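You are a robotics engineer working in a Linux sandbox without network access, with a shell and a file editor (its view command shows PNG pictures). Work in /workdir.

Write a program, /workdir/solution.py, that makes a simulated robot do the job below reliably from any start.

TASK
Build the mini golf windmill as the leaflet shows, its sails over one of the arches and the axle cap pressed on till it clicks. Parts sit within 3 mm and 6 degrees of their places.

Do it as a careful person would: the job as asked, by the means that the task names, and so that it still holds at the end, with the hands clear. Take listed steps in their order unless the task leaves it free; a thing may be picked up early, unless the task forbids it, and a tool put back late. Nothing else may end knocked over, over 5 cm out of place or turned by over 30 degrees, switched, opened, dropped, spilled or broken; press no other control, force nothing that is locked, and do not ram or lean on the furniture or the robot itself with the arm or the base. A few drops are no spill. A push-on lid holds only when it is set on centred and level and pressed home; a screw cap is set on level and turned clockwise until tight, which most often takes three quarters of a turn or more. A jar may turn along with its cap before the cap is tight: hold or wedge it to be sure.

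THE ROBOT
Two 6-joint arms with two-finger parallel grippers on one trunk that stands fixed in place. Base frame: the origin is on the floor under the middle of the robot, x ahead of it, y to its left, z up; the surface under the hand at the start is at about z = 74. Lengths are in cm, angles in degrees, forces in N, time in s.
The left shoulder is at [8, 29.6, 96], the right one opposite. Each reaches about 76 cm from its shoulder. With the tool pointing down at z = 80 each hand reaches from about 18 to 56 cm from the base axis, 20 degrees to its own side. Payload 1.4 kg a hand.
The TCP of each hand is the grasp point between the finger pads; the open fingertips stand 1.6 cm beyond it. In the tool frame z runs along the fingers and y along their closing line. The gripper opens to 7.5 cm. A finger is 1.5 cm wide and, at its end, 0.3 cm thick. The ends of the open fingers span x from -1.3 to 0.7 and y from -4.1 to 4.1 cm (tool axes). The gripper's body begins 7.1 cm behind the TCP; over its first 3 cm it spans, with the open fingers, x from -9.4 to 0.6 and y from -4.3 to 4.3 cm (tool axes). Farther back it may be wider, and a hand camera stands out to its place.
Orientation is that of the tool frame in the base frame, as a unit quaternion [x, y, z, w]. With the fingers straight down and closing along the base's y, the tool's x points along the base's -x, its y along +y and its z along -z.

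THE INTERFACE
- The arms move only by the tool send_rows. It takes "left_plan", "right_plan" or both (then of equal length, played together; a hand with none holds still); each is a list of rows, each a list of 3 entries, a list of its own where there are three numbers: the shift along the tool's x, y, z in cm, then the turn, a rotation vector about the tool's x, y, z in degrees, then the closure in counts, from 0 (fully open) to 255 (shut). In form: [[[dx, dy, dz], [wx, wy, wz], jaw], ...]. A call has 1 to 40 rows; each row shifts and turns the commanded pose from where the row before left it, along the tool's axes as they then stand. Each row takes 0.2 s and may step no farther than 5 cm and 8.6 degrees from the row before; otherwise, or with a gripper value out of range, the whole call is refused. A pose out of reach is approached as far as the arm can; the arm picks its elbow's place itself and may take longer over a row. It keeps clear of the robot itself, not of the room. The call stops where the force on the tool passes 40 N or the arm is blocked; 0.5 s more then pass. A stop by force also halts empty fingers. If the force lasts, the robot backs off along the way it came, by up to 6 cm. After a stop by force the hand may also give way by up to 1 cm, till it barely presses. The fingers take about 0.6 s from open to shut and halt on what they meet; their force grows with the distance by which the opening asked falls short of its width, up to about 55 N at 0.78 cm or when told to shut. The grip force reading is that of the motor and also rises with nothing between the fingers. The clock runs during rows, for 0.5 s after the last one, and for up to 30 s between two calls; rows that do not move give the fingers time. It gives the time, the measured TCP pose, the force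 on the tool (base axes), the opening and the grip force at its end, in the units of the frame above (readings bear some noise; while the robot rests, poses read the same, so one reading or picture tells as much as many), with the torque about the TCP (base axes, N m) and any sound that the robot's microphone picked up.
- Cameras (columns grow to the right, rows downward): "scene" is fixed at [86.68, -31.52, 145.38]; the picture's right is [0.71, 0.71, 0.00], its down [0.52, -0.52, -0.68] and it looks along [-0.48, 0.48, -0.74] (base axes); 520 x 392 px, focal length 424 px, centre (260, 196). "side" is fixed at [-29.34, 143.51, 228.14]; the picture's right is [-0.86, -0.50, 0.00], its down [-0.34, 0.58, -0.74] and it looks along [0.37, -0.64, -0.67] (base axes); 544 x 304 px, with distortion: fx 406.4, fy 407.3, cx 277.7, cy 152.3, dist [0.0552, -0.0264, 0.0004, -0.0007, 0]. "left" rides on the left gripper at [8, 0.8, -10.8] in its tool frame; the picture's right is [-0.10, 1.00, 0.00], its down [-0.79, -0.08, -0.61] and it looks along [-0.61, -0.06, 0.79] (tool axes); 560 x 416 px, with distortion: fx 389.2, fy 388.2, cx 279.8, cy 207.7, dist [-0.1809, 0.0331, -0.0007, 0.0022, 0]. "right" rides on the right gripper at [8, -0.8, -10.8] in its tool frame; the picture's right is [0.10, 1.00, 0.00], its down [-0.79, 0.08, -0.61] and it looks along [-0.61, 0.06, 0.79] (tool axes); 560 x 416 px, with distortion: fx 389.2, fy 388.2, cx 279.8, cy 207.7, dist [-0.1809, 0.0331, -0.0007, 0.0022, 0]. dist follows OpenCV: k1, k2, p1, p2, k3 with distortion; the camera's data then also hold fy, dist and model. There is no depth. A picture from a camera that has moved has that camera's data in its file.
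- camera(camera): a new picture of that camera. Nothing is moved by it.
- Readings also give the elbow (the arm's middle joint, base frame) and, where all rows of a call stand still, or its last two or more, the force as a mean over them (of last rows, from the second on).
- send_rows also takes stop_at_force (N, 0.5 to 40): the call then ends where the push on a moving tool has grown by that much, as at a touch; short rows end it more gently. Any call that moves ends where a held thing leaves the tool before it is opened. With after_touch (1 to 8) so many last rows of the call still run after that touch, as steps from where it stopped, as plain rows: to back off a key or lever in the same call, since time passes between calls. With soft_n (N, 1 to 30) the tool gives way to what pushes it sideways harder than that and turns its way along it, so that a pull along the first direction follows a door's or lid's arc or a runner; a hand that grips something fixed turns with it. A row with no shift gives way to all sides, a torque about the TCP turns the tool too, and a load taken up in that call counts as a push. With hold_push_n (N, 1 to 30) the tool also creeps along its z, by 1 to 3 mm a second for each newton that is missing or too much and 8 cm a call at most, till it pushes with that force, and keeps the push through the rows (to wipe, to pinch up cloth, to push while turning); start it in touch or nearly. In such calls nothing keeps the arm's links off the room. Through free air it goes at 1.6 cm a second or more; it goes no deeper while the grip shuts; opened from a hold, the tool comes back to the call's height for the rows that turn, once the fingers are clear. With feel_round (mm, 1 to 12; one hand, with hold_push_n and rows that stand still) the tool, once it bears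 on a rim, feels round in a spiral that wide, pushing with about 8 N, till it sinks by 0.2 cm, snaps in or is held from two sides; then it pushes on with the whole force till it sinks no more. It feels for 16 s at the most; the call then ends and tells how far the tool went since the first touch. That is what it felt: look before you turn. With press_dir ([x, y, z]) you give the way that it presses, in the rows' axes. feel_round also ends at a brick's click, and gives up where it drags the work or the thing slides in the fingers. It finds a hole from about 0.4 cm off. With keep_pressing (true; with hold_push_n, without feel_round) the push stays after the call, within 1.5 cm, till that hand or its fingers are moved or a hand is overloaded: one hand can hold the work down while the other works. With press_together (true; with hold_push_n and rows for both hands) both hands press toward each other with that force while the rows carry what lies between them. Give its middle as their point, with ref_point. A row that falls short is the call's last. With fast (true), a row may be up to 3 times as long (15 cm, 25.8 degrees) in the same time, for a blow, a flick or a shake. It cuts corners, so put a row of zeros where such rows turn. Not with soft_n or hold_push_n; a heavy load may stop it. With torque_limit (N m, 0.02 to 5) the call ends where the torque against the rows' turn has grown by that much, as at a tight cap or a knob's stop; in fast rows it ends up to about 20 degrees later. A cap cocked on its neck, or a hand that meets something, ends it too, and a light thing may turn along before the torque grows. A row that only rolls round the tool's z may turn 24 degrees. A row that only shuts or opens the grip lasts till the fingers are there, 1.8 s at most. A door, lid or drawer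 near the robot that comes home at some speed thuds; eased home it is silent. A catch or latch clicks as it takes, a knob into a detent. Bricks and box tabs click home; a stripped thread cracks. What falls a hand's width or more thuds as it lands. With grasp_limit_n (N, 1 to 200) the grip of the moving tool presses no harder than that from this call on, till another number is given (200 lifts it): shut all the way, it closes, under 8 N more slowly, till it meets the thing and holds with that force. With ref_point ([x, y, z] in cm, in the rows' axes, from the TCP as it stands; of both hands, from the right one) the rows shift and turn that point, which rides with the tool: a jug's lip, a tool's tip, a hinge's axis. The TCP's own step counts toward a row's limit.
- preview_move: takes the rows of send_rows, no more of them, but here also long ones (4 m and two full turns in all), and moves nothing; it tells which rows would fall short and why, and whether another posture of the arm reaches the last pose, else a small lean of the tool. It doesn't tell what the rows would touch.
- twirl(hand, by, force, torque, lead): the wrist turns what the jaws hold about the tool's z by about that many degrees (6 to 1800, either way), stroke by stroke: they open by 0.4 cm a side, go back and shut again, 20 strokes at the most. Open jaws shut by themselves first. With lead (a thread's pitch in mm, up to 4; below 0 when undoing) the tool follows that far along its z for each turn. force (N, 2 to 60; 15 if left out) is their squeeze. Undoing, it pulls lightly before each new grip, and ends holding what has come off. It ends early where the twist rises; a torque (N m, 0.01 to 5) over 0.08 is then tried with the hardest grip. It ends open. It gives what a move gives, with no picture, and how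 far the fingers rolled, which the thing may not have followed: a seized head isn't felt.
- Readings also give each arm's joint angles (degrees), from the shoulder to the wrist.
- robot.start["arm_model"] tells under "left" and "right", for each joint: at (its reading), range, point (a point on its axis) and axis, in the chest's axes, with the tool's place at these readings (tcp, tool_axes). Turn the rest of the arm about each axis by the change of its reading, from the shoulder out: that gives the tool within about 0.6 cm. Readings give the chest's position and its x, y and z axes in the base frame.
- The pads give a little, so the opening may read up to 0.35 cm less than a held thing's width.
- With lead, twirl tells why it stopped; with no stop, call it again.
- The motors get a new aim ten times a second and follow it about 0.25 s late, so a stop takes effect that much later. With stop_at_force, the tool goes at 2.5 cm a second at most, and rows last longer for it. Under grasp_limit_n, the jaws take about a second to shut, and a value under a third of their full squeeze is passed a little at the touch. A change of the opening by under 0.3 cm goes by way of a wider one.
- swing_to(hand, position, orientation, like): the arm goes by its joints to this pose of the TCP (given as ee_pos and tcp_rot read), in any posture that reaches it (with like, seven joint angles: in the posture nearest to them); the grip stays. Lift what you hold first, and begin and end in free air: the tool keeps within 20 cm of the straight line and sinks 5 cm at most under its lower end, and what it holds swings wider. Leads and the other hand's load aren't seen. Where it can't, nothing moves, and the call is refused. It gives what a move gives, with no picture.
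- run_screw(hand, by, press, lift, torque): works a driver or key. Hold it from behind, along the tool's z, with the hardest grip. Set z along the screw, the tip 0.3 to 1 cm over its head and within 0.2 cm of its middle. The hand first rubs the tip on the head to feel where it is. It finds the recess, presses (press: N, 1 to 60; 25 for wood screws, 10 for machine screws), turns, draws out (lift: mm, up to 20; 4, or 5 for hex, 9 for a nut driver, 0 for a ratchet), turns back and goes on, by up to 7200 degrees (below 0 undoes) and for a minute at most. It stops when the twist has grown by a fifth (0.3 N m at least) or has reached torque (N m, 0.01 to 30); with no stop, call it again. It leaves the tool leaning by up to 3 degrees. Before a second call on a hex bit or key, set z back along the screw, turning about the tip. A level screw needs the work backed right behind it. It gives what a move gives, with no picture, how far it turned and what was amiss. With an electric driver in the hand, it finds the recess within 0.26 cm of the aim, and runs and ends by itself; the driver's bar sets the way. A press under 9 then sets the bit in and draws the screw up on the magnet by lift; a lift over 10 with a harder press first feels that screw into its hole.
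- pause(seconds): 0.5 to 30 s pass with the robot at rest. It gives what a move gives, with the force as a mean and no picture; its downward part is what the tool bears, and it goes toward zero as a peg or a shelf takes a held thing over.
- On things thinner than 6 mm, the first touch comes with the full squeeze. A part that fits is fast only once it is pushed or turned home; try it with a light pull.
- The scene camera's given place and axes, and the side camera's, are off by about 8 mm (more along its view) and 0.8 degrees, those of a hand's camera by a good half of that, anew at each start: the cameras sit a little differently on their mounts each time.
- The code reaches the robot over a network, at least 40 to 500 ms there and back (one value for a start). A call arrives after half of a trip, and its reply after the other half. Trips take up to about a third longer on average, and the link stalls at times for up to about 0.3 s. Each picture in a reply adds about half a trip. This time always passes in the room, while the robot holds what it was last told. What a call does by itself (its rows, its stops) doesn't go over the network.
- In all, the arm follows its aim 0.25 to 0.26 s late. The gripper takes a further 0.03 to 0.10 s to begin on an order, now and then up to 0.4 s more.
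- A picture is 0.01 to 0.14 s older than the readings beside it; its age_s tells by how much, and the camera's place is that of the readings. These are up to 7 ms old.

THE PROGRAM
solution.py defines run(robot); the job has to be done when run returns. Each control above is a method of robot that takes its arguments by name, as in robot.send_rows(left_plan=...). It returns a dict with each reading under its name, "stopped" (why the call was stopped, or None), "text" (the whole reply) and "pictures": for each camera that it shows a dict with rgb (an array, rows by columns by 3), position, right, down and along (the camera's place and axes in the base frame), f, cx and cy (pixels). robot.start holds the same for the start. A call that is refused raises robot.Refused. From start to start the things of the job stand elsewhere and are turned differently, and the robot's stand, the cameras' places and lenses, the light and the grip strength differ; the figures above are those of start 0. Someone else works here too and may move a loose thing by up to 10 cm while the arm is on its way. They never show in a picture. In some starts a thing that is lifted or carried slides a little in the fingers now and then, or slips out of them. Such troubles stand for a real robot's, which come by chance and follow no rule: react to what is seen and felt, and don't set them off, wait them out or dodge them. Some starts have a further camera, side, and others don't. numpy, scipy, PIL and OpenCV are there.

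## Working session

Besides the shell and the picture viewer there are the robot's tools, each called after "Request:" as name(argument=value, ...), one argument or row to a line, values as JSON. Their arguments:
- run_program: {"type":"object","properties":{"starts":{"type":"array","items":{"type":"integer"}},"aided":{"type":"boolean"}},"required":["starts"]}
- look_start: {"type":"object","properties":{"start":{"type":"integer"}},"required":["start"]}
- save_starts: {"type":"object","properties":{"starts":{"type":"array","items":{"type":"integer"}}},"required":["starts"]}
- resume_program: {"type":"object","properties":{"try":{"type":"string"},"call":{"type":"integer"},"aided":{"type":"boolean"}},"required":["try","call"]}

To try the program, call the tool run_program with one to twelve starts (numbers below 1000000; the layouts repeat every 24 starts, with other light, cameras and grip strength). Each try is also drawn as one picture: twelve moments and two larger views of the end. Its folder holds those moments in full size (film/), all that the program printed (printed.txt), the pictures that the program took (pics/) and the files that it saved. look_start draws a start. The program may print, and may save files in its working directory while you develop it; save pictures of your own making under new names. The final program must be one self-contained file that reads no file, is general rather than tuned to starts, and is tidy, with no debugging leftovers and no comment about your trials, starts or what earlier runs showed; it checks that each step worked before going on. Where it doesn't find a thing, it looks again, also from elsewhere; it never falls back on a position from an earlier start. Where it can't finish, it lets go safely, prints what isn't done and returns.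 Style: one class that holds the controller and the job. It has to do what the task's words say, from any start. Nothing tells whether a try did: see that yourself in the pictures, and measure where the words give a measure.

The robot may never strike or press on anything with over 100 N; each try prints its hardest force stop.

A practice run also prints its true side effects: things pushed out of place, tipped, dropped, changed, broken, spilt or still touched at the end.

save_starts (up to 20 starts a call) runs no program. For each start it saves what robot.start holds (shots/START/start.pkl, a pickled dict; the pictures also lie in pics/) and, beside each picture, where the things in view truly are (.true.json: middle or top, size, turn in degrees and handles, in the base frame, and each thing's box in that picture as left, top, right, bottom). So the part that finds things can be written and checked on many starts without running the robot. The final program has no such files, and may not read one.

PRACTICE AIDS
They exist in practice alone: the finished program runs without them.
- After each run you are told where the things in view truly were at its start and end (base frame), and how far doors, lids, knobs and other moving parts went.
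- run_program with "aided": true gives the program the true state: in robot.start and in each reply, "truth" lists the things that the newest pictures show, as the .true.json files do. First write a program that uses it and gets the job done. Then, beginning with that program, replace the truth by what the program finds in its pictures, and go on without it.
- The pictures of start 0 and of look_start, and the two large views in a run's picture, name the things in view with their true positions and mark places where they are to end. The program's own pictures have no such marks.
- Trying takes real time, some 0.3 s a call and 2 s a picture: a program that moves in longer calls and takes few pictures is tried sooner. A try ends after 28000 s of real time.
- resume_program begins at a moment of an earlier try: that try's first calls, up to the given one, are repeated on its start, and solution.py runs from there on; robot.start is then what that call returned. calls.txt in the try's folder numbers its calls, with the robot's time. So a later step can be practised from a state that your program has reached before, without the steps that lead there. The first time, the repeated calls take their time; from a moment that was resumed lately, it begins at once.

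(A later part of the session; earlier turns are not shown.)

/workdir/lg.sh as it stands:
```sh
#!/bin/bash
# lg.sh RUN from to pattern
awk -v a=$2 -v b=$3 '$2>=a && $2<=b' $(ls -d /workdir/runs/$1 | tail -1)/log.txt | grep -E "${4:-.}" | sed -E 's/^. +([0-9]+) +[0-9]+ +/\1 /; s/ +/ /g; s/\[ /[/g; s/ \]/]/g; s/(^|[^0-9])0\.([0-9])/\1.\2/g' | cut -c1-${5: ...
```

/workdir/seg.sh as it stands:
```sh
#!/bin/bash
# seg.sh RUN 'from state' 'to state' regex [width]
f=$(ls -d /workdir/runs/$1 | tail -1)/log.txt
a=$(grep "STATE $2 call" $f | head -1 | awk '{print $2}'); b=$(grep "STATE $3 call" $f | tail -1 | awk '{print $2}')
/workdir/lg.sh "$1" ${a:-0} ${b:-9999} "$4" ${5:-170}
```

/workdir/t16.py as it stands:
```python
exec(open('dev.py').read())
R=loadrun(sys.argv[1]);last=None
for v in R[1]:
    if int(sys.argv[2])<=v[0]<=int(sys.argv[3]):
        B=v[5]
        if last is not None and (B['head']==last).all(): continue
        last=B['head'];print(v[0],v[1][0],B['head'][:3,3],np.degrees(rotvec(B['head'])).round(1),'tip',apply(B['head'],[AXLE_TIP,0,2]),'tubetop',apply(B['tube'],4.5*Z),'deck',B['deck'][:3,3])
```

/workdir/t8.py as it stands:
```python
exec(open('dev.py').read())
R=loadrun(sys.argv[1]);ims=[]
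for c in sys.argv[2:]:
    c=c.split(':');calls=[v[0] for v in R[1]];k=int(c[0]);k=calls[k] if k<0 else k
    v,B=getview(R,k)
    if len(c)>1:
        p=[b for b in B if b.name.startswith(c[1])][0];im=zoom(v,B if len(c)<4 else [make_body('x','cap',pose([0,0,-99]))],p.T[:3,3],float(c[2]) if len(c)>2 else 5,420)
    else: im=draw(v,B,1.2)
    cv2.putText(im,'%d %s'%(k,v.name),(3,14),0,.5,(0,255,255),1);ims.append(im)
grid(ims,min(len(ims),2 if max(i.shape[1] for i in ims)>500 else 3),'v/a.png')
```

```bash
cd /workdir; ./seg.sh 025_start48 'xx' 'first arched wall done' 'measure|end|RETRY|sits' | sed 's/measure first arched wall//; s/slid.*//'; ./seg.sh 025_start48 'xx' 'first arched wall done' 'creep' | sed -n '14,34p' | cut -c1-110;  ./seg.sh 025_start48 'head done' 'cap done' 'measure|STRAI|sits|squeeze' | sed 's/measure//; s/slid.*//'
```

```text
3 send right 18 lag [-.08 -.22 -.6 1.11 .56 -.73] F [2. 1. -1.] w 7.49 None
4 send left 2 lag [-.17 -.28 .15 -.07 -.33 -.24] F [3.8 -1.2 .2] w 2.59 None
6 send left 23 lag [.07 .31 .03 -.41 .71 -.82] F [0. -.2 .9] w 2.59 None
9 send left 2 lag [.09 .13 -.05 -.19 .67 -.48] F [-.5 .1 1.] w 2.59 None
10 send left 2 lag [.23 .32 -.1 -.12 .7 -.08] F [-.6 -.3 1.2] w 2.59 None
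11 send left 2 lag [.11 .22 .06 -.25 .74 .01] F [-.8 -.9 .6] w 2.59 None
12 send left 2 lag [.08 .38 -.01 -.19 .79 .06] F [-.1 -.5 2.2] w 2.59 None
13 send left 1 lag [-.03 .19 .2 -.33 .75 -.03] F [.6 -1.5 2.2] w 2.59 None
16 send left 1 lag [-0. -.05 .5 -.65 .83 -0.] F [-1.5 -1. 1.] w 2.59 None
17 send left 1 lag [-.04 -.04 .5 -.56 .77 -.07] F [-1.1 -.6 1.4] w 2.59 None
18 send left 1 lag [-.06 .05 .45 -.57 .77 -.06] F [.4 .4 1.2] w 2.59 None
19 send left 2 lag [-.14 -.18 .35 -.33 .36 -.13] F [1.1 .6 1.2] w .61 None
20 send left 9 lag [-.13 -.54 -.13 .78 .36 -.05] F [.7 .6 -1.6] w .61 None
20 end first arched wall [inf inf inf inf 3.47]
22 send left 14 lag [-.07 -2.28 3.54 -2.97 .72 -.62] F [4.8 -.9 -.8] w .61 None
24 send right 24 lag [0. -.16 .95 -1.65 -.86 -.58] F [-6. -1.4 .7] w 7.49 None
27  .61/198 .74/300 [-.32 -.03 8.9 3.97 1.59 1.13] 
28 send left 1 lag [.01 -.99 2.39 -1.93 .72 -.1] F [-4.5 1.1 .7] w .61 None
29 send left 1 lag [.06 -.97 2.5 -2.04 .81 .26] F [-5.5 .8 -.1] w .61 None
30 send left 1 lag [.26 -1.34 3.61 -2.76 .99 .48] F [-3.6 .3 -.2] w .61 None
31 send left 1 lag [.08 -.61 2.04 -1.97 .59 .23] F [1.6 -1. 1.4] w .61 None
32 send left 1 lag [.05 -.45 1.62 -1.56 .55 .25] F [.4 -.8 1.4] w .61 None
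35  .86/195 .91/290 [-.03 -.81 8.28 2.44 .02 .46] 
36 send left 6 lag [.06 .48 -1.7 .66 .93 .74] F [7.6 -1. .3] w .61 None
39  .88/180 .97/277 [.07 .51 8.09 -1.49 -.24 -.16] 
40 send left 1 lag [.02 .47 -1.3 .46 .63 .74] F [2.5 .1 .4] w .61 None
41 send left 1 lag [-0. .31 -.53 -.15 .64 .58] F [-3.7 -.5 -.4] w .61 None
42 send left 1 lag [-.07 .39 -.34 -.03 .69 .55] F [-.5 .3 .5] w .61 None
43 send left 1 lag [-.1 -.81 2.28 -1.01 .65 .23] F [-.6 -.4 1.4] w .61 None
44 send left 1 lag [-0. -.56 1.14 -.69 .54 .13] F [3.3 0. .9] w .61 None
45 send left 1 lag [-.04 -.3 .34 .01 -.04 .16] F [6.1 -.5 1.1] w .61 None
46 send left 1 lag [-.01 -.48 .62 -.14 -.29 .08] F [6.3 -.6 2.2] w .61 None
47 send left 1 lag [-.04 -.39 .47 .01 -.23 .2] F [6.8 -.6 1.5] w .61 None
50  .92/178 .93/283 [.03 .14 7.69 -3.75 -.54 -1.44] 
51 send left 1 lag [-.08 -.25 .19 .09 -.24 .08] F [6.4 -1. 1.7] w .61 None
52 send left 1 lag [-.02 -.27 .18 .02 -.29 .12] F [1.5 .8 .1] w .61 None
53 send left 1 lag [.04 -.24 .15 -0. -.28 .16] F [-2.6 .7 -.1] w .61 None
54 send left 1 lag [.04 -.19 .4 .02 -.25 .32] F [-5.1 -.2 -1.7] w .61 None
55 send left 1 lag [.03 -.33 .78 -.12 -.26 .29] F [-5.2 .6 -.8] w .61 None
56 send left 1 lag [-.04 -.16 .01 .22 -.49 .22] F [5.5 -.5 1.6] w .61 None
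57 send left 1 lag [-.08 -.25 .19 .03 -.5 .18] F [2. 0. 1.3] w .61 None
60  .92/179 .92/288 [-.04 .13 7.72 -3.23 -.44 -1.34] 
61 send left 1 lag [.01 -.59 1.17 -.51 -.47 .07] F [-6.5 -.3 -.4] w .61 None
62 send left 1 lag [0. -.08 0. .23 -.46 .23] F [1. -.5 1.2] w .61 None
65  .95/176 .97/277 [.04 .19 7.72 -4.81 -.7 -1.73] 
65 RETRY first arched wall 7.5 [7.72 .21 5.16]
66 send left 1 lag [-.09 .02 -.65 .73 -.71 -.43] F [1.8 .3 .5] w .61 None
67 send left 1 lag [-.08 -.52 .68 .08 -.72 -.42] F [-.6 -.7 -.3] w .61 None
68 send left 1 lag [-.17 -.02 -1.03 1.06 -.6 -.65] F [1.5 -.1 -1.6] w .61 None
69 send left 1 lag [-.19 -.19 -.98 1.02 -1. -.78] F [1.1 -.4 -1.] w .61 None
70 send left 1 lag [-.04 -.77 .34 .24 -.58 -.44] F [-.3 -.1 -2.6] w .61 None
71 send left 1 lag [.01 -.27 -.67 .75 -.5 -.25] F [1.2 -.2 -.5] w .61 None
74  .86/184 .93/281 [-.2 -.14 8.75 .33 .11 -.3] 
76 send right 6 lag [.18 -.06 -.31 -.94 .7 .99] F [4. 1.1 -1.6] w 7.49 None
79  .90/183 .92/274 [-.22 .48 8.9 -1.88 -.06 -.95] 
80 send left 1 lag [-.05 -.75 .74 -.64 -.83 -.46] F [-.8 .5 -1.4] w .61 None
81 send left 1 lag [-.08 -.97 1.62 -1.49 -.9 -.73] F [-2.7 .7 -1.3] w .61 None
82 send left 1 lag [.05 -.54 1.41 -1.43 -.45 -.53] F [-.2 .8 2.2] w .61 None
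83 send left 1 lag [-.01 -.27 .95 -1.14 -.42 -.52] F [.3 .6 .4] w .61 None
84 send left 1 lag [.01 -.06 .6 -.99 -.4 -.44] F [.7 -.2 1.4] w .61 None
87  .89/189 .98/264 [.15 -.16 8.33 -.06 -1.48 -.7] 
88 send left 1 lag [-0. 1.13 -2.08 .84 -.46 -.32] F [1.9 -.6 .8] w .61 None
89 send left 1 lag [-.03 .75 -1.1 .25 -.44 -.31] F [.5 0. 1.3] w .61 None
90 send left 1 lag [-.04 .81 -1.06 .47 -.5 -.33] F [.7 .4 1.1] w .61 None
91 send left 1 lag [-.07 .66 -1.02 .24 -.48 -.4] F [1.6 -.2 .5] w .61 None
92 send left 1 lag [-.09 .72 -1.12 .24 -.48 -.4] F [1.7 0. .6] w .61 None
95  .91/192 .91/286 [-.08 -.06 7.7 .07 -.73 -.26] 
96 send left 1 lag [.02 .86 -1.41 .47 -.36 -.14] F [-7.3 1. -.3] w .61 None
97 send left 1 lag [.01 .64 -.97 .21 -.37 -.21] F [-4.8 .1 -.5] w .61 None
100  .91/193 .91/284 [0. -.07 7.72 .09 -.82 -.21] 
101 send left 1 lag [.01 .95 -1.36 .53 -.32 -.36] F [.3 -.8 1.6] w .61 None
102 send left 1 lag [.11 .21 .24 -.51 -.43 -.31] F [-.9 -.3 2.2] w .61 None
103 send left 1 lag [.02 .06 .47 -.59 -.44 -.31] F [-2.7 1.8 .1] w .61 None
106  .94/191 .98/292 [.06 -.04 6.85 -.1 -.03 -.19] 
107 send left 2 lag [.08 .22 .22 -.49 -.35 -.1] F [.5 -.6 .3] w .61 None
108 send left 1 lag [.02 -.05 .93 -1.12 -.3 -.32] F [-.9 -.4 .2] w .61 None
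109 send left 1 lag [.03 .4 -.14 -.52 -.29 -.28] F [.7 -.3 .9] w .61 None
110 send left 1 lag [.01 .11 .56 -.92 -.35 -.24] F [-1.1 .8 .5] w .61 None
111 send left 1 lag [.01 -.06 .56 -.97 -.33 -.22] F [-4.9 .2 -.1] w .61 None
112 send left 1 lag [-.01 .11 .62 -.9 -.41 -.22] F [-.5 0. .4] w .61 None
113 send left 1 lag [.05 .14 .01 -.61 -.31 -.26] F [2.7 .3 1.4] w .61 None
116  .97/155 .98/310 [-.1 -.05 4.01 -.35 .33 -.19] 
117 send left 1 lag [.03 .25 -.25 -.36 -.3 -.19] F [-4. 1.3 -.1] w .61 None
120  .92/172 .98/309 [.08 -.03 4.2 -.13 -.38 -.09] 
121 send left 1 lag [.04 -.02 .78 -.97 -.32 -.31] F [-2.4 -.4 .2] w .61 None
122 send left 1 lag [.05 .22 .22 -.6 -.33 -.32] F [-.7 .1 1.4] w .61 None
123 send left 1 lag [.08 .59 -.43 -.15 -.39 -.17] F [-1.2 -.1 1.1] w .61 None
126  .99/142 .98/315 [-.01 -.02 3.24 .15 .04 -.02] 
127 send left 1 lag [.12 .39 -.17 -.29 -.3 -.07] F [-3.3 .1 .7] w .61 None
130  .88/139 .99/317 [.01 -.13 2.93 -.62 -.19 -.15] 
131 send left 2 lag [.11 .41 -.48 .23 -.34 -.19] F [1.8 .2 .4] w 1.8 None
132 send left 5 lag [.01 .13 -1.11 1.18 -.28 -.2] F [-.7 .7 -1.2] w 1.8 None
135 sits first arched wall .98/137 [.02 .04 .35] 
30 creep [.03 .16 -.4 -2.46 -.86 -1.04] lag [.06 -.09 -.17 -.95 -.59 -.39] [-3.6 .3 -.2]
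31 creep [.13 .02 -.14 -2.11 -.81 -.98] lag [.14 -.14 -.19 -.61 -.57 -.26] [1.6 -1. 1.4]
32 creep [-0. .01 .01 -2.02 -.57 -1.04] lag [.08 -.15 -.17 -.54 -.43 -.29] [.4 -.8 1.4]
39 creep [-.05 -.53 -.34 1.49 .24 .16] lag [-.01 -.18 .4 -.61 -.41 -.63] [-2.3 -.1 -.6]
40 creep [.15 -.38 -.23 1.57 .02 .24] lag [.17 -.21 .36 -.54 -.71 -.74] [2.5 .1 .4]
41 creep [.06 -.24 -.29 1.54 .28 .5] lag [.15 -.24 .17 -.58 -.62 -.63] [-3.7 -.5 -.4]
42 creep [-.16 -.16 -.33 1.55 .82 .59] lag [-.03 -.3 -.03 -.58 -.2 -.7] [-.5 .3 .5]
43 creep [-.48 -.03 -.39 1.58 1.36 .94] lag [-.43 -.27 -.22 -.53 .4 -.46] [-.6 -.4 1.4]
44 creep [.03 .07 .08 1.57 .61 1.17] lag [-.12 -.17 .11 -.52 -.12 -.24] [3.3 0. .9]
45 creep [.02 .18 .05 2.15 .71 1.2] lag [-.1 -.02 .09 .07 -.04 -.16] [6.1 -.5 1.1]
46 creep [.03 .18 .03 2.38 .64 1.25] lag [-.08 .1 .07 .29 -.08 0.] [6.3 -.6 2.2]
47 creep [-.03 .02 .02 2.35 .65 .99] lag [-.12 .05 .05 .26 -.05 -.15] [6.8 -.6 1.5]
50 creep [-0. -.16 .06 3.75 .54 1.44] lag [-.12 .05 .06 .26 -.05 -.15] [6.1 .2 2.]
51 creep [.04 -.11 .07 3.73 .59 1.59] lag [-.08 0. .07 .24 -.04 -.09] [6.4 -1. 1.7]
52 creep [.08 .03 .09 3.78 .53 1.7] lag [-.01 .08 .09 .29 -.17 -.04] [1.5 .8 .1]
53 creep [.07 .06 .09 3.78 .53 1.69] lag [.03 .13 .09 .28 -.22 -.02] [-2.6 .7 -.1]
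54 creep [-.11 .03 -.1 3.82 .83 1.53] lag [-.11 .13 -.11 .32 .03 -.15] [-5.1 -.2 -1.7]
55 creep [-.11 .01 -.09 3.82 .83 1.53] lag [-.17 .13 -.16 .33 .13 -.14] [-5.2 .6 -.8]
56 creep [.09 -.01 .12 4. .52 1.55] lag [-.04 .12 0. .51 -.11 -.1] [5.5 -.5 1.6]
57 creep [.04 -.04 .13 4. .52 1.55] lag [-.03 .08 .02 .5 -.19 -.1] [2. 0. 1.3]
60 creep [.06 -.15 .03 3.23 .44 1.34] lag [-.03 .08 .02 .5 -.19 -.1] [1.1 -.5 1.6]
421 sits head .98/244 [.15 .04 .38] 
449  spacer 1.00/62 .98/121 [-6.55 .47 -.42 .03 1.09 .07] 
457  spacer 1.00/63 .98/127 [-5.29 .05 .16 -.01 -.18 .28] 
463  spacer .99/57 .99/122 [-4.91 .32 -.17 .01 .19 .21] 
467  spacer .99/57 .99/123 [-4.79 .2 .02 -.01 -.23 .05] 
472  spacer .97/57 .99/115 [-3.98 .21 -.02 -.03 -.46 .95] 
472 STRAIGHTEN spacer 3.004074079277488
476  spacer .96/58 1.00/113 [-3.68 -.06 .02 0. -.25 -.42] 
488  spacer .95/44 .89/163 [-.04 -.1 -.01 .04 -1.41 -1.26] 
493 sits spacer .99/60 [.13 .06 .36] 
520  sails .94/417 .97/112 [-5.13 -.26 -.05 -.01 .16 .16] 
528  sails .96/438 .94/110 [-3.85 .03 .02 0. -.07 -.38] 
537  sails .96/459 .96/114 [-3.23 -.17 -.07 .01 -.29 -.1] 
542  sails .94/458 .98/114 [-3.2 -.17 -.05 .01 -.3 -.14] 
548  sails .97/477 .97/109 [-2.42 -.09 -.07 .02 -.5 -.35] 
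548 STRAIGHTEN sails -2.3992092465373
552  sails .95/482 .97/107 [-2.14 -.01 -.06 .01 -.48 -.44] 
561  sails .96/480 .93/117 [-.23 .02 .07 0. -.05 .43] 
566 sits sails .97/474 [.26 .07 .65] 
606  cap .99/57 .96/85 [-2.9 -.05 -.47 -.02 -.92 -.59] 
613  cap .95/54 .96/91 [-1.88 .08 .38 -.02 -1.06 -.14] 
621  cap .96/58 .98/88 [-1.3 .07 .05 -.01 -.45 .08] 
626  cap .95/60 .98/80 [-.35 .06 -.01 0. .06 -.21] 
626 STRAIGHTEN cap 1.2075719705699712
630  cap .98/60 .97/82 [-.2 .02 -.05 .01 1.62 1.01] 
630 STRAIGHTEN cap 1.406698504961804
634  cap .99/58 1.00/86 [-.21 .03 -.06 -.05 3.12 1.48] 
647 squeeze 3 [1. 2. -1.7] [5.5 .2 .6] [-1.33 .04 21.52] [9.73 2.84 21.68]
648 squeeze 6 [-2.8 -1.3 -2.] [7.6 1.6 -.2] [-1.21 -.05 21.46] [9.69 2.68 21.66]
649 squeeze 9 [-3. 0. -1.] [.1 .1 -.7] [-1.09 -.16 21.46] [9.69 2.56 21.95]
650 squeeze 12 [-4.2 .9 -3.8] [-1.2 1.5 -1.7] [-1. -.25 21.48] [9.71 2.56 21.97]
651 squeeze 15 [-6.7 -2.2 -2.1] [8.1 2. 2.3] [-.98 -.25 21.45] [9.59 2.48 21.88]
652 squeeze 18 [-7.6 -2.9 -2.1] [1.9 2.7 .2] [-.87 -.2 21.51] [9.72 2.39 21.89]
653 squeeze 21 [-8. -1.9 .9] [11. 1.7 1.7] [-.76 -.36 21.49] [9.7 2.32 21.77]
654 squeeze 24 [-11.4 -2. -2.1] [9.9 3.8 1.2] [-.72 -.38 21.59] [9.62 2.22 21.67]
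655 squeeze 0 [-2. 0. -.4] [-2.3 .7 -1.3] [-.75 -.24 21.57] [10.01 2.46 21.94]
656 squeeze 0 [-1. -.4 -.1] [1.2 .6 .6] [-.8 -.21 21.65] [10.09 2.57 21.88]
662 sits cap .95/30 [-.45 .25 2.65] 
```

```bash
cd /workdir; ./lg.sh 025_start48 621 647 'measure|send|creep' 150 | head -24; python3 t16.py 025_start48 600 670 | cut -c1-62; python3 t8.py 025_start48 625:cap:4 629:cap:4 633:cap:4 626:cap:4 630:cap:4 634:cap:4
```

```text
621 measure cap .96/58 .98/88 [-1.3 .07 .05 -.01 -.45 .08] slid [.01 -.01 .03 0. .13 -.11] on [6.78 .12 19.54] 
621 creep [.9 -.06 -.05 .01 .45 -.08] lag [.02 .19 -.31 -.1 .71 .22] [-1.9 -2.9 1.6]
622 send right 1 lag [-.04 .12 -.6 1.65 -.38 .72] F [-3. -2.3 1.8] w 2.66 None
622 creep [.47 -.04 -.03 -.04 .41 .01] lag [.04 .18 -.31 -.17 .88 .25] [-3. -2.3 1.8]
623 send right 1 lag [-.04 .38 -.38 .72 -.44 .64] F [-2.5 -2.7 1.] w 2.66 None
623 creep [.01 0. -.06 .26 .1 .08] lag [.03 .18 -.36 .12 .6 .32] [-2.5 -2.7 1.]
626 measure cap .95/60 .98/80 [-.35 .06 -.01 0. .06 -.21] slid [0. -.01 .02 .18 -0. .02] on [6.77 .13 19.55] 
627 send right 2 lag [-0. -.17 .13 .8 -.34 .25] F [.4 2.5 1.1] w 2.66 None
630 measure cap .98/60 .97/82 [-.2 .02 -.05 .01 1.62 1.01] slid [-.01 -.01 0. .24 -.24 .02] on [6.73 .11 19.62] 
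631 send right 2 lag [-.13 -.33 -.04 1.1 -.43 -.15] F [1.5 3.1 .6] w 2.66 None
634 measure cap .99/58 1.00/86 [-.21 .03 -.06 -.05 3.12 1.48] slid [.01 -.01 .01 -.04 -.07 -.06] on [6.73 .13 19.66] 
635 send left 2 lag [0. -.07 .32 -.33 .1 .39] F [.2 -.3 1.4] w .0 None
637 send left 20 lag [-.04 .83 -1.16 -.22 .27 -.8] F [-4.6 .5 .2] w .0 None
640 creep [-1.95 -.18 -.24 .29 .65 .33] lag [.06 -.14 -.07 -.36 .52 .14] [-4.8 -.4 -.2]
641 send left 1 lag [-.06 .27 -1.22 .09 .05 -.48] F [5.6 .5 -.1] w .0 None
641 creep [-1.22 -.03 .43 .24 -.61 .33] lag [.3 -.12 .5 -.29 -.45 .15] [5.6 .5 -.1]
642 send left 1 lag [.03 -.3 .25 -1.03 -.28 -.63] F [5.6 0. .4] w .0 None
642 creep [-.95 .16 -.03 .35 -.24 .61] lag [.25 .04 .29 -.12 -.58 .52] [5.6 0. .4]
643 send left 1 lag [-0. -.66 .8 -1.34 -.55 -.57] F [6.5 1.4 .5] w .0 None
643 creep [-.74 .11 -.01 .43 -.35 .4] lag [.2 .08 .3 .1 -.78 .63] [6.5 1.4 .5]
644 send left 1 lag [-.06 -.32 .13 -.69 -.47 -.52] F [3.7 -.9 .1] w .0 None
644 creep [-.48 -.02 -.03 .26 .07 .05] lag [.19 .01 .28 .09 -.5 .5] [3.7 -.9 .1]
645 send left 1 lag [-0. -.43 .01 -.46 -.35 -.31] F [6.1 -.4 .7] w .0 None
645 creep [-.24 .04 .15 .23 -.09 -.05] lag [.18 .05 .45 .05 -.66 .38] [6.1 -.4 .7]
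605 l [ 6.75  0.11 19.57] [-0.3 -0.4 -1.3] tip [-0.36  0.29 21
612 l [ 6.77  0.11 19.55] [-0.3 -0.3 -1.3] tip [-0.34  0.29 21
620 l [ 6.78  0.12 19.54] [-0.3 -0.3 -1.3] tip [-0.33  0.28 21
625 l [ 6.77  0.13 19.55] [-0.3 -0.3 -1.3] tip [-0.34  0.29 21
629 l [ 6.73  0.11 19.62] [-0.3 -1.8 -1.5] tip [-0.43  0.3  21
633 l [ 6.73  0.13 19.66] [-0.4 -3.1 -0.6] tip [-0.47  0.21 21
639 l [ 6.71  0.15 19.66] [ 0.3 -3.1 -0.3] tip [-0.48  0.18 21
661 l [ 6.82  0.15 19.62] [ 0.9 -1.8  1.1] tip [-0.34 -0.02 21
```

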